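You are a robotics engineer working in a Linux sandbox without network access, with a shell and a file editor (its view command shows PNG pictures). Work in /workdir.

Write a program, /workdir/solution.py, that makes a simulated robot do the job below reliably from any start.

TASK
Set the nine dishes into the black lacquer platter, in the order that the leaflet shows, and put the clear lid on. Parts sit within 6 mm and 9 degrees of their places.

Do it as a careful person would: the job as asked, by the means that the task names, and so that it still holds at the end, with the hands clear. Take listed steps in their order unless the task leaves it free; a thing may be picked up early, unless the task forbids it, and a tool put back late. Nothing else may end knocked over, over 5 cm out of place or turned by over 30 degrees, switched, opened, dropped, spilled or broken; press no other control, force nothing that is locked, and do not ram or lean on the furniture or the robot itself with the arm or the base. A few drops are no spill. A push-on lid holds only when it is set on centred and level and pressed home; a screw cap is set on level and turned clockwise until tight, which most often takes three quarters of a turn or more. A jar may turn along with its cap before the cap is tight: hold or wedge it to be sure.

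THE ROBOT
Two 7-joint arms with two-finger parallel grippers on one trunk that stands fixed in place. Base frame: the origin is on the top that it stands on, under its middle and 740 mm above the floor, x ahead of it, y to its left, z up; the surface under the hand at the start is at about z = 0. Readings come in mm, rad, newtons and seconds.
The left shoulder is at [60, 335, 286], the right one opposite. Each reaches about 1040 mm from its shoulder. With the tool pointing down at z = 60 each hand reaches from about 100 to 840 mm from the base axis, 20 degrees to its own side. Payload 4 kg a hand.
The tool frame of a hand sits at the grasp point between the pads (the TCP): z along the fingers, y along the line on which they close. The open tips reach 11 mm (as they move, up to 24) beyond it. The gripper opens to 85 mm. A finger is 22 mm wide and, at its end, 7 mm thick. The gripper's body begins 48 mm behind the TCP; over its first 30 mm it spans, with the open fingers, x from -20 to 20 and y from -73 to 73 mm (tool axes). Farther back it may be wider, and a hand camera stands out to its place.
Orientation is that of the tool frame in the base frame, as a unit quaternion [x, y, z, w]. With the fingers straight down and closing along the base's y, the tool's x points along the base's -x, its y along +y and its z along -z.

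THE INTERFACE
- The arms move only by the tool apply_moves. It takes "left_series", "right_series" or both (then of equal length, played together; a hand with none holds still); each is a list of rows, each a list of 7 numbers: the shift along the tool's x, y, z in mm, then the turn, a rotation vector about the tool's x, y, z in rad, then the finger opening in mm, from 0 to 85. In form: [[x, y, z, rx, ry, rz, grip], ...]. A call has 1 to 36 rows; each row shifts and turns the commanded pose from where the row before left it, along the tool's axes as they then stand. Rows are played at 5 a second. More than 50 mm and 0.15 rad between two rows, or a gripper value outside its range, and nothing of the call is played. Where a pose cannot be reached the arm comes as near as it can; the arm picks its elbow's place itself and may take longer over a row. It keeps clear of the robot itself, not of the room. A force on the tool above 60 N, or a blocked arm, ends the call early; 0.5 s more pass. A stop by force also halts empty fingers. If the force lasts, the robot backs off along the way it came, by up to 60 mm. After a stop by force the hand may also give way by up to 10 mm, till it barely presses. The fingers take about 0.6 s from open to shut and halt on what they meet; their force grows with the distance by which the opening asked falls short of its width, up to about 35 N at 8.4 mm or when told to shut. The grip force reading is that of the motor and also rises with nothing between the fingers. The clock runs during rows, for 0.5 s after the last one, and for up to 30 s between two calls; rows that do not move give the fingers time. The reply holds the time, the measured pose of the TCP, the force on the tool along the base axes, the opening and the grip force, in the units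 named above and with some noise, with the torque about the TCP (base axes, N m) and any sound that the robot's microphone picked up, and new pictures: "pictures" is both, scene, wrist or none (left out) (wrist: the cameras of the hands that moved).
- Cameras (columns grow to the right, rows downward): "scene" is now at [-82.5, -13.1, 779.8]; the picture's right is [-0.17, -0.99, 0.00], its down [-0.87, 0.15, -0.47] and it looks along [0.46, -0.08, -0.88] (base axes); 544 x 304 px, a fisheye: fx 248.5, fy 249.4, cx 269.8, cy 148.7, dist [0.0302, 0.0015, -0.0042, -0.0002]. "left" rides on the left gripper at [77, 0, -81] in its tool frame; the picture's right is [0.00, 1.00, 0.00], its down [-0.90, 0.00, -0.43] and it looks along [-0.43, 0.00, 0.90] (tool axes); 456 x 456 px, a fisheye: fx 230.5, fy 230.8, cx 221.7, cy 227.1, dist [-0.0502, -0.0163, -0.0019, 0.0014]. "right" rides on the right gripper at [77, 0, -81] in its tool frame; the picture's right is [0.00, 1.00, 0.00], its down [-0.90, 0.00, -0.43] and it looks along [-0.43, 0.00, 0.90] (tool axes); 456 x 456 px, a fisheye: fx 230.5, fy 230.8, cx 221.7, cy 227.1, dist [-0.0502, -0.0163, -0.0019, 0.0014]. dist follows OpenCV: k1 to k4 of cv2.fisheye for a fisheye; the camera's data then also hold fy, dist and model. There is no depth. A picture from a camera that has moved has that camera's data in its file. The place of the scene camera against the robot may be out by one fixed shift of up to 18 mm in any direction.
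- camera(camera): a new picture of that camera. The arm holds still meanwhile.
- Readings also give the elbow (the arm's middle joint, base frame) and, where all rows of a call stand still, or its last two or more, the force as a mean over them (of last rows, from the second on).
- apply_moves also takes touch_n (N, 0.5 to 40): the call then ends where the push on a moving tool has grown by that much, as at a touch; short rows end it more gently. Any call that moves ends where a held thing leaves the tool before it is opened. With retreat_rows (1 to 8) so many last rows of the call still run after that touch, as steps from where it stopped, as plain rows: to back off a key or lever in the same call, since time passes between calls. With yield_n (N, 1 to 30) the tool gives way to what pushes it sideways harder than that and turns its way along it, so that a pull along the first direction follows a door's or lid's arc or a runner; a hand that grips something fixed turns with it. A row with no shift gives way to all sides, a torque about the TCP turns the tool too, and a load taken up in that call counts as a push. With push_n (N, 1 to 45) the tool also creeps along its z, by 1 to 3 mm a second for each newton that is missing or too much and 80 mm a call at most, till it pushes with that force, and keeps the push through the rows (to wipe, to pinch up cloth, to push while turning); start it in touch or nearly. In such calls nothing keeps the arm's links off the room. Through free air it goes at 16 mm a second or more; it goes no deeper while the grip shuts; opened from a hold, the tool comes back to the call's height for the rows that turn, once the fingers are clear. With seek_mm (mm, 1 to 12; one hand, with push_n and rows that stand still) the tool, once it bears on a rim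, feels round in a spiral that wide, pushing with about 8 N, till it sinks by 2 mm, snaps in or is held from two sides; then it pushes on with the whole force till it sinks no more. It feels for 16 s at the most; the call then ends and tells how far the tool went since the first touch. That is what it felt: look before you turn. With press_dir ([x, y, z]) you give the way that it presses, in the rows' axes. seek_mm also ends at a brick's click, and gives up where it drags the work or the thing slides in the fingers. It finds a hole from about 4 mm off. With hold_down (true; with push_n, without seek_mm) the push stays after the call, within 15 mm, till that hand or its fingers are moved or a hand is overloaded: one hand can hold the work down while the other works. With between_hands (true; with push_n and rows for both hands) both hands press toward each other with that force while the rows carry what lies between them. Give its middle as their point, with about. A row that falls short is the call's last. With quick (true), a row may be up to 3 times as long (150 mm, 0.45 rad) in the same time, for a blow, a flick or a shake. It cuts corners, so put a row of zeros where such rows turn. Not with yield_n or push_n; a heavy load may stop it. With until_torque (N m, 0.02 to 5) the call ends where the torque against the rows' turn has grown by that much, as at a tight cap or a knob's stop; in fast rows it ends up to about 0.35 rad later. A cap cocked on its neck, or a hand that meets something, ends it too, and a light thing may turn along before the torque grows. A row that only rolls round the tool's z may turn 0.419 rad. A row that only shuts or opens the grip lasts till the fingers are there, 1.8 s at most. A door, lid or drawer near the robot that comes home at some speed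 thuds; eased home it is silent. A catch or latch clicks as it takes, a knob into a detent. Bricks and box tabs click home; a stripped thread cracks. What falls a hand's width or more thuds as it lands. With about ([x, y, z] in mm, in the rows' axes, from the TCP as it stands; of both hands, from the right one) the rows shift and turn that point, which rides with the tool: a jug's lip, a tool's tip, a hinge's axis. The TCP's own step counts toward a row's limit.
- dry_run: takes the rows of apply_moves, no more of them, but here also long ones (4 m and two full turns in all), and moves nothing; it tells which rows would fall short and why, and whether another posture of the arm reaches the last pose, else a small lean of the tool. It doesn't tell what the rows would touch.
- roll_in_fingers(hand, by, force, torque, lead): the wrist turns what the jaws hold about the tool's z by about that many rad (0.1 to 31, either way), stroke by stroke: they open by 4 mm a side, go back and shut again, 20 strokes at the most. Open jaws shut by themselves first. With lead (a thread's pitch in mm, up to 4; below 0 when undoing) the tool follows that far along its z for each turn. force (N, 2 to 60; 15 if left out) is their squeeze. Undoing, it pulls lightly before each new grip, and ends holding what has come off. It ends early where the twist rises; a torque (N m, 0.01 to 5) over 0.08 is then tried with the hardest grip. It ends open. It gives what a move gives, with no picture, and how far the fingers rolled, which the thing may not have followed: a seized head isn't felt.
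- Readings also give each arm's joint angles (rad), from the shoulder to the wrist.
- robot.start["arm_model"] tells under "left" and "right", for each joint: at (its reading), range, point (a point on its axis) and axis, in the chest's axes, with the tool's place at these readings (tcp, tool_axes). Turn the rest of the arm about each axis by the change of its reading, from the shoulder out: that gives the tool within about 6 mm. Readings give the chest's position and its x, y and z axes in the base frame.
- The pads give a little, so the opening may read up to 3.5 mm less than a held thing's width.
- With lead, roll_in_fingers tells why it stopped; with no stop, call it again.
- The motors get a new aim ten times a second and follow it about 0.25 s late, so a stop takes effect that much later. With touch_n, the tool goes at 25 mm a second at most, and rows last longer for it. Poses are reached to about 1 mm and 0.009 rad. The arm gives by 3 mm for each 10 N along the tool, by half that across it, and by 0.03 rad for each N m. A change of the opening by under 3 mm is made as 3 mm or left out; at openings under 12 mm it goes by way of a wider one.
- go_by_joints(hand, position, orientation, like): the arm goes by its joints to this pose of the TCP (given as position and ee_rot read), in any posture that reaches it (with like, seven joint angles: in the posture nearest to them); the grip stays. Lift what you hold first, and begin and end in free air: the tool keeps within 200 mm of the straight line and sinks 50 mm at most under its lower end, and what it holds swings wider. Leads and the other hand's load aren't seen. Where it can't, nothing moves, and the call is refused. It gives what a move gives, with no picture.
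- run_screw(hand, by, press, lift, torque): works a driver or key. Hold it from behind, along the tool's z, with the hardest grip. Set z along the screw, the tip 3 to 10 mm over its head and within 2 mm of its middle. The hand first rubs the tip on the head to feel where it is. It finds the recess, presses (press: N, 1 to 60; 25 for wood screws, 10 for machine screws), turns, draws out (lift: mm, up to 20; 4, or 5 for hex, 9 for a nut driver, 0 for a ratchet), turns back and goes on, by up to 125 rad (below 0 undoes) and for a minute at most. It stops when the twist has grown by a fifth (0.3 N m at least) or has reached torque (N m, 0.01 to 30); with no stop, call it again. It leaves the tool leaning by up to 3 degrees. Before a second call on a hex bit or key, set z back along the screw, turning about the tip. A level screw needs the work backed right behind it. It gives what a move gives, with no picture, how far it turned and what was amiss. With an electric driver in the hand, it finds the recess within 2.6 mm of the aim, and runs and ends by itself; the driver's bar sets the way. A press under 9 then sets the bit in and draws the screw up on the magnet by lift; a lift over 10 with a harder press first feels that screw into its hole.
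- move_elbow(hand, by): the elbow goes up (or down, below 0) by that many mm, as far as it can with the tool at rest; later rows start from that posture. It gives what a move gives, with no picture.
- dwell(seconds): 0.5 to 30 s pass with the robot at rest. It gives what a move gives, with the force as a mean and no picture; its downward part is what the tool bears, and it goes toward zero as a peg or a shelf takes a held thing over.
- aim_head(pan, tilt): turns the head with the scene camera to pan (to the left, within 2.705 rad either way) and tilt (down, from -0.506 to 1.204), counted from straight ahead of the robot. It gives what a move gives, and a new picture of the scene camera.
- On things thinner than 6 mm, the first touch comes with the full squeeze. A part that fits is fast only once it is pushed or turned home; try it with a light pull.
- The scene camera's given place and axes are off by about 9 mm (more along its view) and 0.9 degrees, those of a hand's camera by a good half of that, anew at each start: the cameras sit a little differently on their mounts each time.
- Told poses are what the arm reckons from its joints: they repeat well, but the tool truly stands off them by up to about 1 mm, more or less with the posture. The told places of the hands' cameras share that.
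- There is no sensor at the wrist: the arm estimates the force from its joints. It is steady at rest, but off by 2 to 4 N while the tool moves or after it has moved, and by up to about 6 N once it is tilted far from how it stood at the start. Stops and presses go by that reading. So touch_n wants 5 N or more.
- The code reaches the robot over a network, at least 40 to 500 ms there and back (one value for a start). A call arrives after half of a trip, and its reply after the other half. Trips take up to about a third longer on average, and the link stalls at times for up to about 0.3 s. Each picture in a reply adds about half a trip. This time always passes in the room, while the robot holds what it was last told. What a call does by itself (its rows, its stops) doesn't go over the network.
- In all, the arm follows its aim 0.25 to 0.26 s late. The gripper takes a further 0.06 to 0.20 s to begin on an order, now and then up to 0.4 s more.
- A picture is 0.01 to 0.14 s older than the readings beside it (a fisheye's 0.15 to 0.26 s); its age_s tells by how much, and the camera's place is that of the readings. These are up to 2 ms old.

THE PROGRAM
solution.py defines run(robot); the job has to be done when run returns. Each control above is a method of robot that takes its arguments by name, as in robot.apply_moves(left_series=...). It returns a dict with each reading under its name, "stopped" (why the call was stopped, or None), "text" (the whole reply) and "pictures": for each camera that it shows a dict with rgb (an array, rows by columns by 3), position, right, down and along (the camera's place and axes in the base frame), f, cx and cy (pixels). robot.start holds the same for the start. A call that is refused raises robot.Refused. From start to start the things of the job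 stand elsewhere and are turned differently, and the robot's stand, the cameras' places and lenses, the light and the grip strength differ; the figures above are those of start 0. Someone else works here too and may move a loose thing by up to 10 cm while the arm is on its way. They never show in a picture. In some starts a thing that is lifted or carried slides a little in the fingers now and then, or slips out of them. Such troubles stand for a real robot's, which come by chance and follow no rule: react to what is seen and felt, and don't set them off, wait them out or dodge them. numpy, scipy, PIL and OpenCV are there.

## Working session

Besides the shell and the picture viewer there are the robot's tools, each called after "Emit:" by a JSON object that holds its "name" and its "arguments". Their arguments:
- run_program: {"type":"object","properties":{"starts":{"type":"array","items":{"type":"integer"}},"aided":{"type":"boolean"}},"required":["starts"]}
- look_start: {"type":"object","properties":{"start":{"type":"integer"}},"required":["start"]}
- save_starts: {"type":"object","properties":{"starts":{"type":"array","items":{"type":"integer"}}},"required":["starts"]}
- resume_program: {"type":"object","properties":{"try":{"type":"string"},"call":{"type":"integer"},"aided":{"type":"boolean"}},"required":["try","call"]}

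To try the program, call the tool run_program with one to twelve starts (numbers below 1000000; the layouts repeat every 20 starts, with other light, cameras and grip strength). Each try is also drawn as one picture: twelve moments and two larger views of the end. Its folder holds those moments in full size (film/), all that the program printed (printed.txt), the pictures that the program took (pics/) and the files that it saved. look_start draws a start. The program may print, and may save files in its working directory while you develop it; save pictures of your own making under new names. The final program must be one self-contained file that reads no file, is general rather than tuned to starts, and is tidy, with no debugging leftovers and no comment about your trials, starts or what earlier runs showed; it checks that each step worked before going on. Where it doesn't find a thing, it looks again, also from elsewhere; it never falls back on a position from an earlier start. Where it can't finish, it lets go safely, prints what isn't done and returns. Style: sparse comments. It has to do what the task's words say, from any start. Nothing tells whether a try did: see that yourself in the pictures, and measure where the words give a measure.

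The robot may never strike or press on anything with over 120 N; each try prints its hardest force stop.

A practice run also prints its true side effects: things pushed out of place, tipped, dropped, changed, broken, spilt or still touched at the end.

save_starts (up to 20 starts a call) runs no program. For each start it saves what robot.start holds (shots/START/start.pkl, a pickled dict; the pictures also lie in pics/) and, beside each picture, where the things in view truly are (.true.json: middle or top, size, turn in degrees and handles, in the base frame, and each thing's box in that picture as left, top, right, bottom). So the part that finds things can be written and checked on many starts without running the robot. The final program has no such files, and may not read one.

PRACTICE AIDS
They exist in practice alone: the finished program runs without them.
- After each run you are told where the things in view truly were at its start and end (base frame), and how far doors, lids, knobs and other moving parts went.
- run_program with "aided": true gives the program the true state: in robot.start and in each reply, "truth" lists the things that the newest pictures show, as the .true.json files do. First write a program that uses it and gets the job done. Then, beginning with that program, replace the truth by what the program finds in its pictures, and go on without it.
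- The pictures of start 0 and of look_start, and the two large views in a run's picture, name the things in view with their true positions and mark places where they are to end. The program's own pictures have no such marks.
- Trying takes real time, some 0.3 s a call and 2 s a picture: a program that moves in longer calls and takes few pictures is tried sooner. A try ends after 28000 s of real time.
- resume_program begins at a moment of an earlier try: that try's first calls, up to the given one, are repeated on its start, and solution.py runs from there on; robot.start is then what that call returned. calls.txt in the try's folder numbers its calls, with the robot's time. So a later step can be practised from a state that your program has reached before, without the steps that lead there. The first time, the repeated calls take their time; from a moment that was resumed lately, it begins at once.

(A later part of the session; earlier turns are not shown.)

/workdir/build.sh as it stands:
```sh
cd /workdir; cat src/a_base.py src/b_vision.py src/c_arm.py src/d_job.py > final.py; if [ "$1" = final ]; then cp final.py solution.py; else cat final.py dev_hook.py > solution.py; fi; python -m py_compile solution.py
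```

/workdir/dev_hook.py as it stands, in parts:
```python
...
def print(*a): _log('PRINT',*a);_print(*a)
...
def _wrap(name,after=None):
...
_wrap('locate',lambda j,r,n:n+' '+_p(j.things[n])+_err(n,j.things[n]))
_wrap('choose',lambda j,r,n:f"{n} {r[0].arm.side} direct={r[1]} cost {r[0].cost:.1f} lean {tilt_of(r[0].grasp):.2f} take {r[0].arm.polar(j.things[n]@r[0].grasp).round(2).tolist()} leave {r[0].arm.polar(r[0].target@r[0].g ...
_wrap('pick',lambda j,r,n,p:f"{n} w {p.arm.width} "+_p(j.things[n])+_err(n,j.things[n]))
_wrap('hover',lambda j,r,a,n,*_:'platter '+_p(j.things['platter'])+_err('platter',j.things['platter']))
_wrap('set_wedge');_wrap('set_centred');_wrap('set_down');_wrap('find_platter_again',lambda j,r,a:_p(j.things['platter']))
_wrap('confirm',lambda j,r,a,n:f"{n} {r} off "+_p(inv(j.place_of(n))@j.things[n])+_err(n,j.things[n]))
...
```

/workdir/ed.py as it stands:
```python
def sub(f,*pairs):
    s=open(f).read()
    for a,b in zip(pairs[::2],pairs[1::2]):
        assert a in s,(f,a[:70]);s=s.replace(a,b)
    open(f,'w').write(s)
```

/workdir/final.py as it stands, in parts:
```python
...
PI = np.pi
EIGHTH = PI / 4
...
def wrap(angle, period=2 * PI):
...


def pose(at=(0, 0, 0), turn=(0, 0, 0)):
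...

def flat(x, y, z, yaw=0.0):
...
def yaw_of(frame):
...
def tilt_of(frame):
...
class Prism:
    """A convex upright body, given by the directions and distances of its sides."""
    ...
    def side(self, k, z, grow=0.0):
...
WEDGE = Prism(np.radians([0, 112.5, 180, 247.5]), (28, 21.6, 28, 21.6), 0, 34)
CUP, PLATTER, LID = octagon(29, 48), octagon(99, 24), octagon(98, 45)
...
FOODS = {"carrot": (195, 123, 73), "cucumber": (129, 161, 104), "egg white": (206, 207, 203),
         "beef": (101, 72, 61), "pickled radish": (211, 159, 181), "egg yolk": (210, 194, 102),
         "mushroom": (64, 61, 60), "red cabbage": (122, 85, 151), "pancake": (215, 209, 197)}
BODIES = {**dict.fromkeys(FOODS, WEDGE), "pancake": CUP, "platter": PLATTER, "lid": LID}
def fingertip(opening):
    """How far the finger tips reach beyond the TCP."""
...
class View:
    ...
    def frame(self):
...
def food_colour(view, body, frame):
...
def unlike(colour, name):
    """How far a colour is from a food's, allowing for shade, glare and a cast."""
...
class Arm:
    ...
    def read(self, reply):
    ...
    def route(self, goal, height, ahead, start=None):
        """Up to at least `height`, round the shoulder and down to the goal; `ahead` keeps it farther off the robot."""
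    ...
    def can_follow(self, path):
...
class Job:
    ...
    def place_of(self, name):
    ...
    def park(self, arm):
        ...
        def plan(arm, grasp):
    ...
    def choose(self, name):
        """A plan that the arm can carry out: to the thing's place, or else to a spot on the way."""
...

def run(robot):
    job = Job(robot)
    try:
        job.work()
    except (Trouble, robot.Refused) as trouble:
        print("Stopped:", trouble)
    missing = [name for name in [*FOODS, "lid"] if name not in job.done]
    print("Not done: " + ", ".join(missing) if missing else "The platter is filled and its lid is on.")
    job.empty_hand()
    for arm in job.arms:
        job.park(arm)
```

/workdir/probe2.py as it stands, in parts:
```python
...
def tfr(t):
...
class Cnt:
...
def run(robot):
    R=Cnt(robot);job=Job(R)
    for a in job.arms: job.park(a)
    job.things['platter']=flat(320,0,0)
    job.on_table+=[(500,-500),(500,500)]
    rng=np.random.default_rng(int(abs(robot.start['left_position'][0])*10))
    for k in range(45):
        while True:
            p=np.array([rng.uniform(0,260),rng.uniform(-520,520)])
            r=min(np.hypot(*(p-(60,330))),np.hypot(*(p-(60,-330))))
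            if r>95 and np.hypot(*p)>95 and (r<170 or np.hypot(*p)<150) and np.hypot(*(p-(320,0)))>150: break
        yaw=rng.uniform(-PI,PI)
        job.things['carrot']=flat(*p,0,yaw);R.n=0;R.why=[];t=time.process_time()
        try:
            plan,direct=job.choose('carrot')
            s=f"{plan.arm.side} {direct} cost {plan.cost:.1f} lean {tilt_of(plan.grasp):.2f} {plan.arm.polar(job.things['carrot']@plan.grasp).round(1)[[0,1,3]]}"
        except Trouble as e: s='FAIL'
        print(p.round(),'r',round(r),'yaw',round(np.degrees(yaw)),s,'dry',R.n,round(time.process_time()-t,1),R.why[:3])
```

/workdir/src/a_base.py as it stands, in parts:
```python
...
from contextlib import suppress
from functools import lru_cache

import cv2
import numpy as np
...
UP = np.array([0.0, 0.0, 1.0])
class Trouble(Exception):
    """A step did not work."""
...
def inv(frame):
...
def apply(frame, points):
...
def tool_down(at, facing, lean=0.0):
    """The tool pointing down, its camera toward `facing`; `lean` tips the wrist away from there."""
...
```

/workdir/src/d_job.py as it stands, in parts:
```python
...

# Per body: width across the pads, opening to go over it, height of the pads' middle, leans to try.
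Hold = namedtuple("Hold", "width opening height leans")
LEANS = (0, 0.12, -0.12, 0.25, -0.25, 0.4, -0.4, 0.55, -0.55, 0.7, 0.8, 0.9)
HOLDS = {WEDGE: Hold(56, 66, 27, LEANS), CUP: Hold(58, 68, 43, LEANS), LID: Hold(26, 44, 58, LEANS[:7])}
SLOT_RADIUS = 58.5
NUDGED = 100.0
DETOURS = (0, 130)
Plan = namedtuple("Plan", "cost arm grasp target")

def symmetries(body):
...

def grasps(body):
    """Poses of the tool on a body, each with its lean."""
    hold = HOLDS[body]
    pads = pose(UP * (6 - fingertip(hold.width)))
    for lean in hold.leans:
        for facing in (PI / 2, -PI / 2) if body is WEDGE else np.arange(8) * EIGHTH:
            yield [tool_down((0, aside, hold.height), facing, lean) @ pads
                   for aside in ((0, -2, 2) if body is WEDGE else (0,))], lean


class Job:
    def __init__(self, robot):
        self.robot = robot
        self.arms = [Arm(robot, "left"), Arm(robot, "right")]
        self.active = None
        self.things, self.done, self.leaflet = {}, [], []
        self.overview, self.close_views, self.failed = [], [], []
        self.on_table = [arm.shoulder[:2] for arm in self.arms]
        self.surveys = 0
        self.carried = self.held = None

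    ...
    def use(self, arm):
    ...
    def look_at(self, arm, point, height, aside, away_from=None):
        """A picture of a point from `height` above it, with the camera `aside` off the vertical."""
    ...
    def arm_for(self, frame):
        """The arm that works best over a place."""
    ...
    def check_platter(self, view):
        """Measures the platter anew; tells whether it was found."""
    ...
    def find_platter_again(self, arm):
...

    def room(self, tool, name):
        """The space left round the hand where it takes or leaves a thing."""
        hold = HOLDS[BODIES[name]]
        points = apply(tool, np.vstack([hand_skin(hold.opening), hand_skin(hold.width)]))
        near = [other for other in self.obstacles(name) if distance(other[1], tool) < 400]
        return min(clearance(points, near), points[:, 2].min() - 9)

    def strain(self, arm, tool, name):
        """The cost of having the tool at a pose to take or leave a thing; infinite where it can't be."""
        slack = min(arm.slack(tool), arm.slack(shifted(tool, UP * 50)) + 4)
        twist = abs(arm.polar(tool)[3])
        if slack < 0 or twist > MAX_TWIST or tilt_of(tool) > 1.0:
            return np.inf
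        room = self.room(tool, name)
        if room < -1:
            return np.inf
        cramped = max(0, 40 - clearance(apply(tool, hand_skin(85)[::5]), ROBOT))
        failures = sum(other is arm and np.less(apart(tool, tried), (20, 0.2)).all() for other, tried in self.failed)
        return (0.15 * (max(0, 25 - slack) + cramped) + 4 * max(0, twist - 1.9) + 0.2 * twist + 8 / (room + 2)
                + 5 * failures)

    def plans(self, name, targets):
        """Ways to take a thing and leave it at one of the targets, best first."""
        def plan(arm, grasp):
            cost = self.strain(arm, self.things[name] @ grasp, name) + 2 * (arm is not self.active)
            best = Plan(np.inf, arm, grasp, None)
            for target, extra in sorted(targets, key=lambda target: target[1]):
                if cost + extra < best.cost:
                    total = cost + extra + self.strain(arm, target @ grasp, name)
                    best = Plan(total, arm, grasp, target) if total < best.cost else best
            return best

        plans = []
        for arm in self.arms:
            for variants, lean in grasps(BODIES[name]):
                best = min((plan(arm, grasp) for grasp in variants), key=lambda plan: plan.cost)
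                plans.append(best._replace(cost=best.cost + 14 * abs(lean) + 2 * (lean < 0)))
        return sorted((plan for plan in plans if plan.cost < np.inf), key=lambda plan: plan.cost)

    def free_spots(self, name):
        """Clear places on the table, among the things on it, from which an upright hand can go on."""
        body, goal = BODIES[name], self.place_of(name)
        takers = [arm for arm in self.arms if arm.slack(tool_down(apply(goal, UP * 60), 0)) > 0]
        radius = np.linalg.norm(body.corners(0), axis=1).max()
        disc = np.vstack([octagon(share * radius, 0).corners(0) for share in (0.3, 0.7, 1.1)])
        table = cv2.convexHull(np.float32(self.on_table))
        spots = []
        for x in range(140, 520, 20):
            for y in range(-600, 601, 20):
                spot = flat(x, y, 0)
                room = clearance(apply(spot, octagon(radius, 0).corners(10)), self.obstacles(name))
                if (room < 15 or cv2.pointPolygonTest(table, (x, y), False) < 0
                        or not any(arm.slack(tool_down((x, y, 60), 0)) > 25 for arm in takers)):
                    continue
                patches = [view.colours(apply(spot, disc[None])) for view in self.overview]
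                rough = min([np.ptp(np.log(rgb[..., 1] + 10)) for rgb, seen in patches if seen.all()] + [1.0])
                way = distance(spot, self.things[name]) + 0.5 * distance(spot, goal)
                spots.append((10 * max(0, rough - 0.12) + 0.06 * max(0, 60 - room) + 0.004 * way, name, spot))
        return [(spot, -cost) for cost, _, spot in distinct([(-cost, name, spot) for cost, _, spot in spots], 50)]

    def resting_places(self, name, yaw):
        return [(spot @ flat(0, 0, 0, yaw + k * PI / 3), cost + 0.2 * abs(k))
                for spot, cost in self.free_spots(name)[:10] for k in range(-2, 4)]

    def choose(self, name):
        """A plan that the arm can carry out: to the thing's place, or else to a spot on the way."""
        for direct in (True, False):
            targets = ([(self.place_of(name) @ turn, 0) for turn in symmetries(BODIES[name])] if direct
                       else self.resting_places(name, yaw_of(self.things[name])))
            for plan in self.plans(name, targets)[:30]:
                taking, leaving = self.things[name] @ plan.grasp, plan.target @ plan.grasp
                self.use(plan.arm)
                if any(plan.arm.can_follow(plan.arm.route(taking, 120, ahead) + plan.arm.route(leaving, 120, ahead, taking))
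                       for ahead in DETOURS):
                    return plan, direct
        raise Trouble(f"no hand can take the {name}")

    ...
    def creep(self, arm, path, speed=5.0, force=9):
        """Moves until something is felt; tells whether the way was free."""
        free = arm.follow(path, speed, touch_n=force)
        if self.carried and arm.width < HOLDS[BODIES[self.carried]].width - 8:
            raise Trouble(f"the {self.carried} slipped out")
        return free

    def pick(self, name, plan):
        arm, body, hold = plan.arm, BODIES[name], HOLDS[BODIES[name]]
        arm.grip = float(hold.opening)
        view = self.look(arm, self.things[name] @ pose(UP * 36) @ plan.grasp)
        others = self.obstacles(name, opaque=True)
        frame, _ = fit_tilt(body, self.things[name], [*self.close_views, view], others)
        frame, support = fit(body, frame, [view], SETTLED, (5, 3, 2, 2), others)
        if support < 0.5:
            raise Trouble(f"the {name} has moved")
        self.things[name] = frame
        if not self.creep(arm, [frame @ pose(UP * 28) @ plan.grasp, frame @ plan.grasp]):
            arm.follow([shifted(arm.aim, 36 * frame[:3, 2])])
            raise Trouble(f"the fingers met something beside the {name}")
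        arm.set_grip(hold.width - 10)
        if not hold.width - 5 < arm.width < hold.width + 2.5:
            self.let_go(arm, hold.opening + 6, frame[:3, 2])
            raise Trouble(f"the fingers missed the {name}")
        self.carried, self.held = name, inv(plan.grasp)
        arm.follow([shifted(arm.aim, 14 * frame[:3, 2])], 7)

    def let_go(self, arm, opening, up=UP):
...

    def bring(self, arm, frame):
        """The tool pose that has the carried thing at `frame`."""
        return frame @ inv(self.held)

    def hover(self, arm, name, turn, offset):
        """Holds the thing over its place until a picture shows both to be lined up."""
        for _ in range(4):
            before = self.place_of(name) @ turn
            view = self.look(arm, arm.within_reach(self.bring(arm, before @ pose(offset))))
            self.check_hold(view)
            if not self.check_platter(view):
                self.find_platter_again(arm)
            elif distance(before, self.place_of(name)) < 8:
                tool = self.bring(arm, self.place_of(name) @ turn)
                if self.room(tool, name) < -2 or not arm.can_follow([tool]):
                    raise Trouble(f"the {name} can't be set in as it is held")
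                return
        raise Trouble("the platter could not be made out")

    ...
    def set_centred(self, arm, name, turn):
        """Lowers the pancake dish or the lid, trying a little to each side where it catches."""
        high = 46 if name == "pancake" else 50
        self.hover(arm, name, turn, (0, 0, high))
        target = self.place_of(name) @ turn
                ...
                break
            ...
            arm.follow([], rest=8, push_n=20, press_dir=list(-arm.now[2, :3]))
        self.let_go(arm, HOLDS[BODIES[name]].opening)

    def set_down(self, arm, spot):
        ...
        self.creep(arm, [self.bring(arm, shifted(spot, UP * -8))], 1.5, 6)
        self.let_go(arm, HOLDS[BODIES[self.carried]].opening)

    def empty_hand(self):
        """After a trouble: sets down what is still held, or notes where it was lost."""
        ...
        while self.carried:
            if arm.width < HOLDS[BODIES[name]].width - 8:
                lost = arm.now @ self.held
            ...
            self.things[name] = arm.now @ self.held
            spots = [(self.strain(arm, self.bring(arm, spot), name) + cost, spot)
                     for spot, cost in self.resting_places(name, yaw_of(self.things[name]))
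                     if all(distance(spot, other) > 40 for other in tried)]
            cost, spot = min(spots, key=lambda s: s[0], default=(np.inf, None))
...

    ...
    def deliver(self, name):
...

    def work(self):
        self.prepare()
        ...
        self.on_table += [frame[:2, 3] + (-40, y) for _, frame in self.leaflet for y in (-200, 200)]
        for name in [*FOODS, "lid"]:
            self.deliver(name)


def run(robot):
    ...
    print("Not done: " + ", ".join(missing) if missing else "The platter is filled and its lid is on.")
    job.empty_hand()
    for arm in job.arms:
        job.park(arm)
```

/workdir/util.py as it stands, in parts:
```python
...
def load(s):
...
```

Emit:
{"name": "run_program", "arguments": {"starts": [0,4], "aided": true}}

```text
start 0: the program ran to its end; ended at 58 s after 94 calls; force stops 0; side effects: none; picture: runs/009_start0/film.png
truly, at the start (base frame, mm): lacquer platter middle [317.0, -90.0, 12.0], turned 2.0 degrees; carrot dish middle [394.0, 279.0, 25.0], turned 161.0 degrees; cucumber dish middle [278.0, -472.0, 25.0], turned -174.0 degrees; egg white dish middle [56.0, 219.0, 17.0], turned -86.0 degrees; beef dish middle [505.0, 243.0, 25.0], turned 60.0 degrees; pickled radish dish middle [238.0, -276.0, 25.0], turned -89.0 degrees; egg yolk dish middle [146.0, 156.0, 17.0], turned 18.0 degrees; mushroom dish middle [324.0, 401.0, 23.0], turned -174.0 degrees; red cabbage dish middle [451.0, 376.0, 25.0], turned 176.0 degrees; pancake dish middle [239.0, -369.0, 32.0], turned -89.0 degrees; platter lid middle [462.0, -432.0, 41.0], turned -172.0 degrees; first platter board middle [360.0, 255.0, 4.0], turned -90.0 degrees; platter leaflet middle [635.0, -40.0, 133.0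], turned -90.0 degrees; second platter board middle [347.0, -368.0, 4.0], turned -89.0 degrees
truly, at the end (base frame, mm): lacquer platter middle [317.0, -90.0, 12.0], turned 2.0 degrees; carrot dish middle [394.0, 279.0, 25.0], turned 161.0 degrees; cucumber dish middle [278.0, -472.0, 25.0], turned -174.0 degrees; egg white dish middle [56.0, 219.0, 17.0], turned -86.0 degrees; beef dish middle [505.0, 243.0, 25.0], turned 60.0 degrees; pickled radish dish middle [238.0, -276.0, 25.0], turned -89.0 degrees; egg yolk dish middle [146.0, 156.0, 17.0], turned 18.0 degrees; mushroom dish middle [324.0, 401.0, 23.0], turned -174.0 degrees; red cabbage dish middle [451.0, 376.0, 25.0], turned 176.0 degrees; pancake dish middle [239.0, -369.0, 32.0], turned -89.0 degrees; platter lid middle [462.0, -432.0, 41.0], turned -172.0 degrees; second platter board middle [347.0, -368.0, 4.0], turned -89.0 degrees
]
[170. 269.] r 126 yaw 135 right True cost 16.6 lean 0.25 [679.6   1.3   2.6] dry 13 0.2 ["r 26: meet the robot's body", "r 23: meet the robot's body", "r 26: meet the robot's body"]
[  38. -461.] r 133 yaw -145 right True cost 13.8 lean 0.55 [279.7  -1.3   0.3] dry 1 0.0 []
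[ 11. 196.] r 142 yaw -171 right True cost 11.4 lean 0.25 [4.488e+02 1.700e+00 1.000e-01] dry 3 0.1 ['r 24: meet the other arm', 'r 21: meet the other arm']
[  45. -497.] r 168 yaw 81 right True cost 18.4 lean 0.70 [275.9  -0.8  -2.5] dry 1 0.0 []
[208. 412.] r 169 yaw 89 left True cost 12.7 lean 0.40 [286.4   0.3  -0.3] dry 2 0.0 []
[   9. -120.] r 216 yaw 124 left True cost 6.8 lean 0.00 [456.1  -1.7   2.3] dry 1 0.2 []
[ 148. -378.] r 100 yaw 145 FAIL dry 0 0.3 []
[ 105. -432.] r 112 yaw 2 right True cost 16.7 lean 0.55 [ 2.759e+02 -1.400e+00 -2.000e-01] dry 2 0.0 []
[  67. -120.] r 211 yaw -52 left True cost 6.3 lean 0.00 [452.9  -1.6  -0.9] dry 2 0.2 []
[134. -27.] r 312 yaw -128 left True cost 6.8 lean 0.00 [368.4  -1.4   0.7] dry 1 0.2 []
[ 196. -251.] r 158 yaw 85 left True cost 2.0 lean 0.00 [599.   -1.3   1.2] dry 1 0.1 []
[  20. -189.] r 147 yaw -78 left True cost 5.5 lean 0.00 [521.8  -1.6  -1.3] dry 1 0.2 []
[ 151. -377.] r 103 yaw -77 left True cost 16.1 lean 0.25 [711.5  -1.3   1.5] dry 1 0.0 []
[  83. -449.] r 121 yaw 144 right True cost 18.4 lean 0.55 [266.4  -1.9  -0.3] dry 2 0.0 []
[122. -14.] r 322 yaw 49 right True cost 8.6 lean 0.12 [305.3   1.3   1.2] dry 1 0.2 []
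[218. 364.] r 161 yaw 157 right True cost 7.6 lean 0.00 [ 7.118e+02  1.300e+00 -2.000e-01] dry 1 0.1 []
[ 21. 166.] r 169 yaw 28 right True cost 1.9 lean 0.00 [5.011e+02 1.600e+00 4.000e-01] dry 1 0.1 []
[  85. -217.] r 115 yaw 105 left True cost 15.5 lean 0.12 [542.8  -1.5   1.7] dry 2 0.1 []
[ 168. -324.] r 109 yaw 153 left True cost 15.0 lean 0.25 [600.9  -1.3  -0.7] dry 1 0.1 []
[144. 263.] r 107 yaw -158 right True cost 12.1 lean 0.00 [599.5   1.4  -2.6] dry 3 0.1 ['r 21: meet the other arm']
[ 20. 243.] r 96 yaw -25 right True cost 15.3 lean 0.25 [506.9   1.7   2.6] dry 5 0.1 ["r 18: meet the robot's body", "r 17: meet the robot's body", "r 19: meet the robot's body"]
[ 45. 459.] r 129 yaw -146 left True cost 15.8 lean 0.55 [2.9e+02 2.0e+00 2.0e-01] dry 2 0.0 []
[  15. -420.] r 100 yaw -112 FAIL dry 0 0.3 []
[ 166. -216.] r 156 yaw 171 left True cost 7.5 lean 0.00 [ 5.564e+02 -1.400e+00 -3.000e-01] dry 1 0.1 []
[ 92. -73.] r 259 yaw 7 left True cost 4.2 lean 0.00 [408.2  -1.5   0. ] dry 1 0.1 []

start 4: the program ran to its end; ended at 81 s after 104 calls; force stops 0; side effects: none; picture: runs/009_start4/film.png
truly, at the start (base frame, mm): lacquer platter middle [274.0, 45.0, 12.0], turned 174.0 degrees; carrot dish middle [331.0, 226.0, 25.0], turned -93.0 degrees; cucumber dish middle [195.0, -390.0, 23.0], turned -169.0 degrees; egg white dish middle [213.0, 374.0, 25.0], turned 144.0 degrees; beef dish middle [457.0, 235.0, 25.0], turned -18.0 degrees; pickled radish dish middle [261.0, -172.0, 25.0], turned 165.0 degrees; egg yolk dish middle [221.0, 241.0, 25.0], turned -15.0 degrees; mushroom dish middle [461.0, 445.0, 25.0], turned -143.0 degrees; red cabbage dish middle [352.0, 362.0, 25.0], turned 130.0 degrees; pancake dish middle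 [239.0, -248.0, 32.0], turned -98.0 degrees; platter lid middle [436.0, -360.0, 41.0], turned -129.0 degrees; second platter board middle [346.0, -264.0, 4.0], turned -98.0 degrees; platter leaflet middle [635.0, 88.0, 133.0], turned -90.0 degrees; first platter board middle [352.0, 338.0, 4.0], turned -89.0 degrees
truly, at the end (base frame, mm): lacquer platter middle [274.0, 45.0, 12.0], turned 174.0 degrees; carrot dish middle [331.0, 226.0, 25.0], turned -93.0 degrees; cucumber dish middle [195.0, -390.0, 23.0], turned -169.0 degrees; egg white dish middle [213.0, 374.0, 25.0], turned 144.0 degrees; beef dish middle [457.0, 235.0, 25.0], turned -18.0 degrees; pickled radish dish middle [261.0, -172.0, 25.0], turned 165.0 degrees; egg yolk dish middle [221.0, 241.0, 25.0], turned -15.0 degrees; mushroom dish middle [461.0, 445.0, 25.0], turned -143.0 degrees; red cabbage dish middle [352.0, 362.0, 25.0], turned 130.0 degrees; pancake dish middle [239.0, -248.0, 32.0], turned -98.0 degrees; platter lid middle [436.0, -360.0, 41.0], turned -129.0 degrees; first platter board middle [352.0, 338.0, 4.0], turned -89.0 degrees
w -143 left True cost 14.7 lean 0.40 [261.2   1.7   0.5] dry 2 0.1 []
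[135. 410.] r 109 yaw -1 left True cost 19.6 lean 0.55 [260.5   1.3   0.3] dry 1 0.0 []
[  97. -241.] r 96 yaw -141 left True cost 25.1 lean 0.70 [421.4  -1.8   0.9] dry 1 0.1 []
[  63. -120.] r 211 yaw -63 left True cost 5.1 lean 0.00 [452.4  -1.6  -1.1] dry 1 0.2 []
[  67. -173.] r 157 yaw 3 left True cost 6.5 lean 0.25 [423.4  -1.6   0. ] dry 1 0.1 []
[  7. 215.] r 127 yaw 128 right True cost 5.2 lean 0.00 [548.    1.7   2.1] dry 2 0.1 []
[201. 265.] r 156 yaw -18 right True cost 4.2 lean 0.00 [ 6.152e+02  1.300e+00 -1.000e-01] dry 1 0.1 []
[190. 282.] r 138 yaw -74 right True cost 2.0 lean 0.00 [628.8   1.4  -1.1] dry 1 0.1 []
[  65. -127.] r 203 yaw 153 left True cost 6.3 lean 0.00 [461.2  -1.6  -0.5] dry 2 0.1 []
[ 139. -451.] r 145 yaw 52 right True cost 15.0 lean 0.40 [ 2.675e+02 -8.000e-01  2.000e-01] dry 2 0.0 []
[ 159. -350.] r 101 yaw 179 FAIL dry 0 0.3 []
[  55. -180.] r 150 yaw -59 left True cost 6.1 lean 0.00 [511.4  -1.6  -1. ] dry 2 0.2 []
[128.  10.] r 327 yaw -67 right True cost 7.7 lean 0.00 [349.9   1.4  -1. ] dry 2 0.2 []
[ 198. -292.] r 143 yaw 38 left True cost 7.2 lean 0.00 [ 6.408e+02 -1.400e+00  5.000e-01] dry 2 0.2 []
[140. 411.] r 114 yaw 79 left True cost 20.8 lean 0.55 [ 2.521e+02  2.000e-01 -4.000e-01] dry 1 0.0 []
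[  68. -478.] r 149 yaw -7 right True cost 14.1 lean 0.40 [ 2.735e+02 -1.600e+00 -1.000e-01] dry 2 0.1 []
[  44. -450.] r 121 yaw 136 right True cost 14.0 lean 0.55 [276.2  -2.1  -0.3] dry 1 0.0 []
[ 146. -263.] r 109 yaw 8 left True cost 15.9 lean 0.40 [473.1  -1.4   0. ] dry 2 0.1 []
[127. 252.] r 103 yaw 132 FAIL dry 0 0.4 []
[27. 97.] r 235 yaw -152 right True cost 9.4 lean 0.00 [4.32e+02 1.60e+00 4.00e-01] dry 2 0.1 []
[ 47. 167.] r 163 yaw 153 right True cost 5.3 lean 0.00 [497.8   1.6   2.6] dry 1 0.1 []
[ 164. -209.] r 160 yaw 134 left True cost 5.2 lean 0.00 [549.6  -1.4   2.1] dry 2 0.1 []
[182. 370.] r 128 yaw 134 right True cost 10.1 lean 0.00 [ 7.104e+02  1.400e+00 -6.000e-01] dry 2 0.1 []
[ 115. -446.] r 128 yaw -57 right True cost 25.3 lean 0.80 [279.5  -2.1   2.7] dry 7 0.1 ["l 25: meet the robot's body", "l 23: meet the robot's body", "l 25: meet the robot's body"]
[ 103. -195.] r 142 yaw -84 left True cost 8.0 lean 0.00 [528.3  -1.5  -1.6] dry 2 0.2 []
[ 82. 191.] r 141 yaw -55 right True cost 7.3 lean 0.00 [521.8   1.5  -0.9] dry 2 0.2 []
[ 84. 116.] r 216 yaw 148 right True cost 4.1 lean 0.00 [450.1   1.5  -0.5] dry 1 0.1 []
```

```bash
cd /workdir && python - <<'E'
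import json,glob
L={}
for s in range(20):
    T={}
    for f in glob.glob(f'shots/{s}/pics/*.true.json'):
        for t in json.load(open(f))['things']: T[t['name']]={k:t[k] for k in('name','centre','yaw','tilt')}
    L[s]=list(T.values())
src=open('probe2.py').read().split('def run(robot)')[0]
open('probe3.py','w').write(src+f"LAY={L!r}\n"+'''
def run(robot):
    R=Cnt(robot);job=Job(R)
    for a in job.arms: job.park(a)
    for s in LAY:
        job.things={};job.done=[]
        for t in LAY[s]:
            n={'lacquer platter':'platter','platter lid':'lid'}.get(t['name'],t['name'].replace(' dish',''))
            if n in BODIES: job.things[n]=tfr(t)
            if 'leaflet' in n:
                ramp = Prism(np.radians([0, 148, 270]), (200, 0, 0), -220,220)
                job.leaflet=[(ramp,pose((t['centre'][0]-108,t['centre'][1],0),(PI/2,0,0)))]
        p=job.things['platter'];job.things['platter']=flat(*p[:3,3],wrap(yaw_of(p),EIGHTH))
        job.on_table=[a.shoulder[:2] for a in job.arms]+[job.leaflet[0][1][:2,3]+(-40,y) for y in(-200,200)]
        out=[]
        for n in [*FOODS,'lid']:
            for rep in range(3):
                R.n=0;job.on_table.append(job.things[n][:2,3])
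                try: plan,direct=job.choose(n)
                except Trouble: out.append(n+' FAIL');break
                out.append(f"{n[:3]}{n[4] if 'egg' in n else ''}:{plan.arm.side[0]}{'' if direct else '*'}{plan.cost:.0f}"+(f"/{tilt_of(plan.grasp):.2f}" if tilt_of(plan.grasp)>.01 else '')+(f"d{R.n}" if R.n>2 else ''))
                job.things[n]=plan.target
                if direct: break
            job.things[n]=job.place_of(n);job.done.append(n)
        print(s,*out)
''')
E
cat final.py probe3.py > solution.py
```

```text
(no output)
```

Emit:
{"name": "run_program", "arguments": {"starts": [0], "aided": true}}

```text
start 0: the program ran to its end; ended at 273 s after 417 calls; force stops 0; side effects: none; picture: runs/010_start0/film.png
truly, at the start (base frame, mm): lacquer platter middle [317.0, -90.0, 12.0], turned 2.0 degrees; carrot dish middle [394.0, 279.0, 25.0], turned 161.0 degrees; cucumber dish middle [278.0, -472.0, 25.0], turned -174.0 degrees; egg white dish middle [56.0, 219.0, 17.0], turned -86.0 degrees; beef dish middle [505.0, 243.0, 25.0], turned 60.0 degrees; pickled radish dish middle [238.0, -276.0, 25.0], turned -89.0 degrees; egg yolk dish middle [146.0, 156.0, 17.0], turned 18.0 degrees; mushroom dish middle [324.0, 401.0, 23.0], turned -174.0 degrees; red cabbage dish middle [451.0, 376.0, 25.0], turned 176.0 degrees; pancake dish middle [239.0, -369.0, 32.0], turned -89.0 degrees; platter lid middle [462.0, -432.0, 41.0], turned -172.0 degrees; first platter board middle [360.0, 255.0, 4.0], turned -90.0 degrees; platter leaflet middle [635.0, -40.0, 133.0], turned -90.0 degrees; second platter board middle [347.0, -368.0, 4.0], turned -89.0 degrees
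truly, at the end (base frame, mm): lacquer platter middle [317.0, -90.0, 12.0], turned 2.0 degrees; carrot dish middle [394.0, 279.0, 25.0], turned 161.0 degrees; cucumber dish middle [278.0, -472.0, 25.0], turned -174.0 degrees; egg white dish middle [56.0, 219.0, 17.0], turned -86.0 degrees; beef dish middle [505.0, 243.0, 25.0], turned 60.0 degrees; pickled radish dish middle [238.0, -276.0, 25.0], turned -89.0 degrees; egg yolk dish middle [146.0, 156.0, 17.0], turned 18.0 degrees; mushroom dish middle [324.0, 401.0, 23.0], turned -174.0 degrees; red cabbage dish middle [451.0, 376.0, 25.0], turned 176.0 degrees; pancake dish middle [239.0, -369.0, 32.0], turned -89.0 degrees; platter lid middle [462.0, -432.0, 41.0], turned -172.0 degrees; second platter board middle [347.0, -368.0, 4.0], turned -89.0 degrees
0 car:r5 cuc:r3 eggw:l16/0.55 bee:l2 pic:l6 eggy:r4 mus:l5 red:l*11 red:l*11 red:l*11 pan:l4/0.12 lid:r3
1 car:r2 cuc:l4 eggw:l11/0.40 bee:l2 pic:l5 eggy:r6 mus:l4 red:l5 pan:l2 lid:l1
2 car:l2 cuc:l10/0.40 eggw:r4 bee:r4 pic:l4 eggy:l4 mus:l2 red:l2 pan:l4 lid:r3
3 car:r2 cuc:l6/0.12 eggw:l7/0.12 bee:l2 pic:l4 eggy:r26/0.55d15 mus:l4 red:l3 pan:l2 lid:l2/0.12
4 car:l2 cuc:r15/0.40 eggw:r8/0.12 bee:r3 pic:l5 eggy:r4 mus:l6 red:l4 pan:l2 lid:r3
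5 car:r2 cuc:r*12 cuc:r6 eggw:r3 bee:r2 pic:l7 eggy:l9 mus:l2 red:l4 pan:r7 lid:r1
6 car:r2 cuc:r2 eggw:r2 bee:l4 pic:r10/0.25 eggy:r6 mus:l4 red:l2 pan:r17/0.40 lid:r1
7 car:r2 cuc:l10/0.25 eggw:r16/0.25d4 bee:r2 pic:l4 eggy:r4 mus:l4 red:l3 pan:l2 lid:r3
8 car:r2 cuc:l12/0.40 eggw:l12/0.40 bee:l2 pic:l2 eggy:r26/0.55d34 mus:l7 red:l3 pan:l2 lid:l2/0.12
9 car:l3 cuc:l8/0.12 eggw:l5 bee:l2 pic:l2 eggy:r7 mus:l7 red:l3 pan:l2 lid:r3
10 car:r2 cuc:r4 eggw:r6 bee:r3 pic:l5 egg yolk FAIL mus:l5 red:l2 pan:l4/0.12 lid:r3
11 car:r2 cuc:r2 eggw:r6 bee:l4 pic:r20/0.55 eggy:l33/0.90d15 mus:l3 red:r10/0.12 pan:r7/0.12 lid:r1
12 car:r2 cuc:r8/0.25 eggw:r5 bee:r2 pic:l6 eggy:r7 mus:l7 red:l3 pan:l3 lid:r3
13 car:l6 cuc:l4/0.12 eggw:r4 bee:r3 pic:l4 eggy:l3 mus:l4 red:l4 pan:l2 lid:l1
14 car:l2 cuc:l4 eggw:l8/0.25 bee:l3 pic:r4 eggy:l7 mus:l2 red:l4 pan:l2 lid:l1
15 car:l2 cuc:l13/0.40 eggw:l7/0.12 bee:l2 pic:l3 eggy:r4 mus:l4 red:l3 pan:l2 lid:r3
16 car:r3 cuc:r*15/0.12 cuc:l4 eggw:l8/0.25 bee:l2 pic:l9/0.12 eggy:r5 mus:l4 red:l2 pan:l4/0.12 lid:r3
17 car:l4 cuc:l6/0.12 eggw:l*21/0.25 eggw:l4 bee:l8/0.25 pic:r7 eggy:r*18/0.40 eggy:r5 mus:l8/0.12 red:l2 pan:r7 lid:r1
18 car:r2 cuc:l5 eggw:r8 bee:l4 pic:l4 eggy:l9/0.25 mus:l2 red:r5 pan:l8/0.12 lid:r3
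19 car:l4 cuc:l5 eggw:l5 bee:l2 pic:l2 eggy:l5 mus:l5 red:l4 pan:r5 lid:r1
```

```bash
cd /workdir && cat runs/010_start0/printed.txt
```

```text
0 car:r5 cuc:r3 eggw:l16/0.55 bee:l2 pic:l6 eggy:r4 mus:l5 red:l*11 red:l*11 red:l*11 pan:l4/0.12 lid:r3
1 car:r2 cuc:l4 eggw:l11/0.40 bee:l2 pic:l5 eggy:r6 mus:l4 red:l5 pan:l2 lid:l1
2 car:l2 cuc:l10/0.40 eggw:r4 bee:r4 pic:l4 eggy:l4 mus:l2 red:l2 pan:l4 lid:r3
3 car:r2 cuc:l6/0.12 eggw:l7/0.12 bee:l2 pic:l4 eggy:r26/0.55d15 mus:l4 red:l3 pan:l2 lid:l2/0.12
4 car:l2 cuc:r15/0.40 eggw:r8/0.12 bee:r3 pic:l5 eggy:r4 mus:l6 red:l4 pan:l2 lid:r3
5 car:r2 cuc:r*12 cuc:r6 eggw:r3 bee:r2 pic:l7 eggy:l9 mus:l2 red:l4 pan:r7 lid:r1
6 car:r2 cuc:r2 eggw:r2 bee:l4 pic:r10/0.25 eggy:r6 mus:l4 red:l2 pan:r17/0.40 lid:r1
7 car:r2 cuc:l10/0.25 eggw:r16/0.25d4 bee:r2 pic:l4 eggy:r4 mus:l4 red:l3 pan:l2 lid:r3
8 car:r2 cuc:l12/0.40 eggw:l12/0.40 bee:l2 pic:l2 eggy:r26/0.55d34 mus:l7 red:l3 pan:l2 lid:l2/0.12
9 car:l3 cuc:l8/0.12 eggw:l5 bee:l2 pic:l2 eggy:r7 mus:l7 red:l3 pan:l2 lid:r3
10 car:r2 cuc:r4 eggw:r6 bee:r3 pic:l5 egg yolk FAIL mus:l5 red:l2 pan:l4/0.12 lid:r3
11 car:r2 cuc:r2 eggw:r6 bee:l4 pic:r20/0.55 eggy:l33/0.90d15 mus:l3 red:r10/0.12 pan:r7/0.12 lid:r1
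12 car:r2 cuc:r8/0.25 eggw:r5 bee:r2 pic:l6 eggy:r7 mus:l7 red:l3 pan:l3 lid:r3
13 car:l6 cuc:l4/0.12 eggw:r4 bee:r3 pic:l4 eggy:l3 mus:l4 red:l4 pan:l2 lid:l1
14 car:l2 cuc:l4 eggw:l8/0.25 bee:l3 pic:r4 eggy:l7 mus:l2 red:l4 pan:l2 lid:l1
15 car:l2 cuc:l13/0.40 eggw:l7/0.12 bee:l2 pic:l3 eggy:r4 mus:l4 red:l3 pan:l2 lid:r3
16 car:r3 cuc:r*15/0.12 cuc:l4 eggw:l8/0.25 bee:l2 pic:l9/0.12 eggy:r5 mus:l4 red:l2 pan:l4/0.12 lid:r3
17 car:l4 cuc:l6/0.12 eggw:l*21/0.25 eggw:l4 bee:l8/0.25 pic:r7 eggy:r*18/0.40 eggy:r5 mus:l8/0.12 red:l2 pan:r7 lid:r1
18 car:r2 cuc:l5 eggw:r8 bee:l4 pic:l4 eggy:l9/0.25 mus:l2 red:r5 pan:l8/0.12 lid:r3
19 car:l4 cuc:l5 eggw:l5 bee:l2 pic:l2 eggy:l5 mus:l5 red:l4 pan:r5 lid:r1
```

```bash
cd /workdir && python - <<'E'
from ed import sub
sub('src/d_job.py',
'''# Per body: width across the pads, opening to go over it, height of the pads' middle, leans to try.
Hold = namedtuple("Hold", "width opening height leans")
LEANS = (0, 0.12, -0.12, 0.25, -0.25, 0.4, -0.4, 0.55, -0.55, 0.7, 0.8, 0.9)
HOLDS = {WEDGE: Hold(56, 66, 27, LEANS), CUP: Hold(58, 68, 43, LEANS), LID: Hold(26, 44, 58, LEANS[:7])}
''','''# A way to hold a body: width across the pads, opening to go over it, places for the pads, ways to face, cost.
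Hold = namedtuple("Hold", "width opening spots facings cost")
ALL_ROUND = tuple(np.arange(8) * EIGHTH)
HOLDS = {WEDGE: [Hold(56, 66, ((0, 0, 27), (0, -2, 27), (0, 2, 27)), (PI / 2, -PI / 2), 0),
                 Hold(70, 84, ((26, 0, 23),), (0, PI), 8)],
         CUP: [Hold(58, 68, ((0, 0, 43),), ALL_ROUND, 0)],
         LID: [Hold(26, 44, ((0, 0, 58),), ALL_ROUND, 0)]}
LEANS = (0, 0.12, -0.12, 0.25, -0.25, 0.4, -0.4)
STEEP_LEANS = (0.55, -0.55, 0.7, 0.85)
''',
'"cost arm grasp target"','"cost arm hold grasp target"',
'''def grasps(body):
    """Poses of the tool on a body, each with its lean."""
    hold = HOLDS[body]
    pads = pose(UP * (6 - fingertip(hold.width)))
    for lean in hold.leans:
        for facing in (PI / 2, -PI / 2) if body is WEDGE else np.arange(8) * EIGHTH:
            yield [tool_down((0, aside, hold.height), facing, lean) @ pads
                   for aside in ((0, -2, 2) if body is WEDGE else (0,))], lean
''','''def grasps(body, direct):
    """Holds, each with near-alike poses of the tool on the body and a cost; few of them suit the platter."""
    for hold in HOLDS[body][:1] if direct else HOLDS[body]:
        pads = pose(UP * (6 - fingertip(hold.width)))
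        for lean in LEANS if direct else LEANS + STEEP_LEANS:
            for facing in hold.facings:
                poses = [tool_down(spot, facing, lean) @ pads for spot in hold.spots]
                yield hold, poses, hold.cost + 14 * abs(lean) + 2 * (lean < 0)
''',
'self.carried = self.held = None','self.carried = self.held = self.hold = None',
'''    def room(self, tool, name):
        """The space left round the hand where it takes or leaves a thing."""
        hold = HOLDS[BODIES[name]]
''','''    def room(self, tool, hold, name):
        """The space left round the hand where it takes or leaves a thing."""
''',
'def strain(self, arm, tool, name):','def strain(self, arm, tool, hold, name):',
'room = self.room(tool, name)\n','room = self.room(tool, hold, name)\n',
'''    def plans(self, name, targets):
        """Ways to take a thing and leave it at one of the targets, best first."""
        def plan(arm, grasp):
            cost = self.strain(arm, self.things[name] @ grasp, name) + 2 * (arm is not self.active)
            best = Plan(np.inf, arm, grasp, None)
            for target, extra in sorted(targets, key=lambda target: target[1]):
                if cost + extra < best.cost:
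                    total = cost + extra + self.strain(arm, target @ grasp, name)
                    best = Plan(total, arm, grasp, target) if total < best.cost else best
            return best

        plans = []
        for arm in self.arms:
            for variants, lean in grasps(BODIES[name]):
                best = min((plan(arm, grasp) for grasp in variants), key=lambda plan: plan.cost)
                plans.append(best._replace(cost=best.cost + 14 * abs(lean) + 2 * (lean < 0)))
        return sorted((plan for plan in plans if plan.cost < np.inf), key=lambda plan: plan.cost)
''','''    def plans(self, name, direct):
        """Ways to take a thing and leave it in its place, or else at a spot on the way; the best first."""
        body = BODIES[name]
        targets = [(self.place_of(name) @ turn, 0) for turn in symmetries(body)] if direct else self.resting_places(name)
        plans = []
        for arm, (hold, poses, cost) in product(self.arms, grasps(body, direct)):
            best = Plan(np.inf, arm, hold, None, None)
            for grasp in poses:
                taking = cost + self.strain(arm, self.things[name] @ grasp, hold, name) + 2 * (arm is not self.active)
                for target, extra in targets:
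                    if taking + extra < best.cost:
                        total = taking + extra + self.strain(arm, target @ grasp, hold, name)
                        best = Plan(total, arm, hold, grasp, target) if total < best.cost else best
            plans.append(best)
        return sorted((plan for plan in plans if plan.cost < np.inf), key=lambda plan: plan.cost)
''',
'''tool_down(apply(goal, UP * 60), 0)) > 0]''','''tool_down(apply(goal, UP * 60), 0)) > -30]''',
'''    def resting_places(self, name, yaw):
        return [(spot @ flat(0, 0, 0, yaw + k * PI / 3), cost + 0.2 * abs(k))
                for spot, cost in self.free_spots(name)[:10] for k in range(-2, 4)]
''','''    def resting_places(self, name):
        """Poses on free spots, turned much as the thing is to end, each with a cost."""
        yaw = yaw_of(self.place_of(name))
        return [(spot @ flat(0, 0, 0, yaw + turn), cost + abs(turn))
                for spot, cost in self.free_spots(name)[:10] for turn in (0, 1, -1)]
''',
'''            targets = ([(self.place_of(name) @ turn, 0) for turn in symmetries(BODIES[name])] if direct
                       else self.resting_places(name, yaw_of(self.things[name])))
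            for plan in self.plans(name, targets)[:30]:
                taking, leaving = self.things[name] @ plan.grasp, plan.target @ plan.grasp
                self.use(plan.arm)
                if any(plan.arm.can_follow(plan.arm.route(taking, 120, ahead) + plan.arm.route(leaving, 120, ahead, taking))
                       for ahead in DETOURS):
                    return plan, direct
''','''            for plan in self.plans(name, direct)[:30]:
                if direct and plan.cost > 22:
                    break
                arm, taking, leaving = plan.arm, self.things[name] @ plan.grasp, plan.target @ plan.grasp
                self.use(arm)
                if any(arm.can_follow(arm.route(taking, 120, ahead) + arm.route(leaving, 120, ahead, taking))
                       for ahead in DETOURS):
                    return plan, direct
''',
'''        if self.carried and arm.width < HOLDS[BODIES[self.carried]].width - 8:
''','''        if self.carried and arm.width < self.hold.width - 8:
''',
'arm, body, hold = plan.arm, BODIES[name], HOLDS[BODIES[name]]','arm, body, hold = plan.arm, BODIES[name], plan.hold',
'self.let_go(arm, hold.opening + 6, frame[:3, 2])','self.let_go(arm, min(85, hold.opening + 6), frame[:3, 2])',
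'self.carried, self.held = name, inv(plan.grasp)','self.carried, self.held, self.hold = name, inv(plan.grasp), hold',
'if self.room(tool, name) < -2','if self.room(tool, self.hold, name) < -2',
'self.let_go(arm, HOLDS[BODIES[name]].opening)','self.let_go(arm, self.hold.opening)',
'self.let_go(arm, HOLDS[BODIES[self.carried]].opening)','self.let_go(arm, self.hold.opening)',
'if arm.width < HOLDS[BODIES[name]].width - 8:','if arm.width < self.hold.width - 8:',
'''self.strain(arm, self.bring(arm, spot), name) + cost, spot)
                     for spot, cost in self.resting_places(name, yaw_of(self.things[name]))
''','''self.strain(arm, self.bring(spot), self.hold, name) + cost, spot)
                     for spot, cost in self.resting_places(name)
''',
'self.bring(arm, ','self.bring(','def bring(self, arm, frame)','def bring(self, frame)',
'''        for name in [*FOODS, "lid"]:
            self.deliver(name)
''','''        for name in FOODS:
            self.deliver(name)
        for name in self.strays():
            self.done.remove(name)
            self.deliver(name)
        self.deliver("lid")
''',
'''    def work(self):''','''    def strays(self):
        """The dishes that a look at the filled platter does not show in their places."""
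        arm = self.arm_for(self.things["platter"])
        for _ in range(3):
            view = self.look_at(arm, apply(self.things["platter"], UP * 40), 220, 20)
            if self.check_platter(view):
                return [name for name in FOODS
                        if unlike(food_colour(view, BODIES[name], self.things[name]), name) > 4]
            self.find_platter_again(arm)
        raise Trouble("the platter could not be made out")

    def work(self):''',
'''    job.empty_hand()
    for arm in job.arms:
        job.park(arm)
''','''    with suppress(Trouble, robot.Refused):
        job.empty_hand()
        job.park(job.active)
''')
sub('src/a_base.py','from functools import lru_cache\n','from functools import lru_cache\nfrom itertools import product\n')
sub('dev_hook.py',"direct={r[1]} cost","direct={r[1]} w{r[0].hold.width} cost","_wrap('set_wedge');","_wrap('strays',lambda j,r:r);_wrap('set_wedge');")
sub('probe3.py',"{plan.cost:.0f}\"","{plan.cost:.0f}{'C' if plan.hold.cost else ''}\"")
sub('probe2.py',"{direct} cost","{direct} w{plan.hold.width} cost",".round(1)[[0,1,3]]",".round(1)[[0,1,3]].tolist()","r<170 or","r<125 or","np.hypot(*p)<150","np.hypot(*p)<110")
E
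sh build.sh; cat final.py probe3.py > solution.py; cat >> solution.py <<'E'
run3=run
E
sed 's/^def run(robot)/def run2(robot)/' probe2.py >> solution.py; cat >> solution.py <<'E'
def run(robot): (run3 if abs(robot.start['left_position'][0]-439)<1 else run2)(robot)
E
```

```text
(no output)
```

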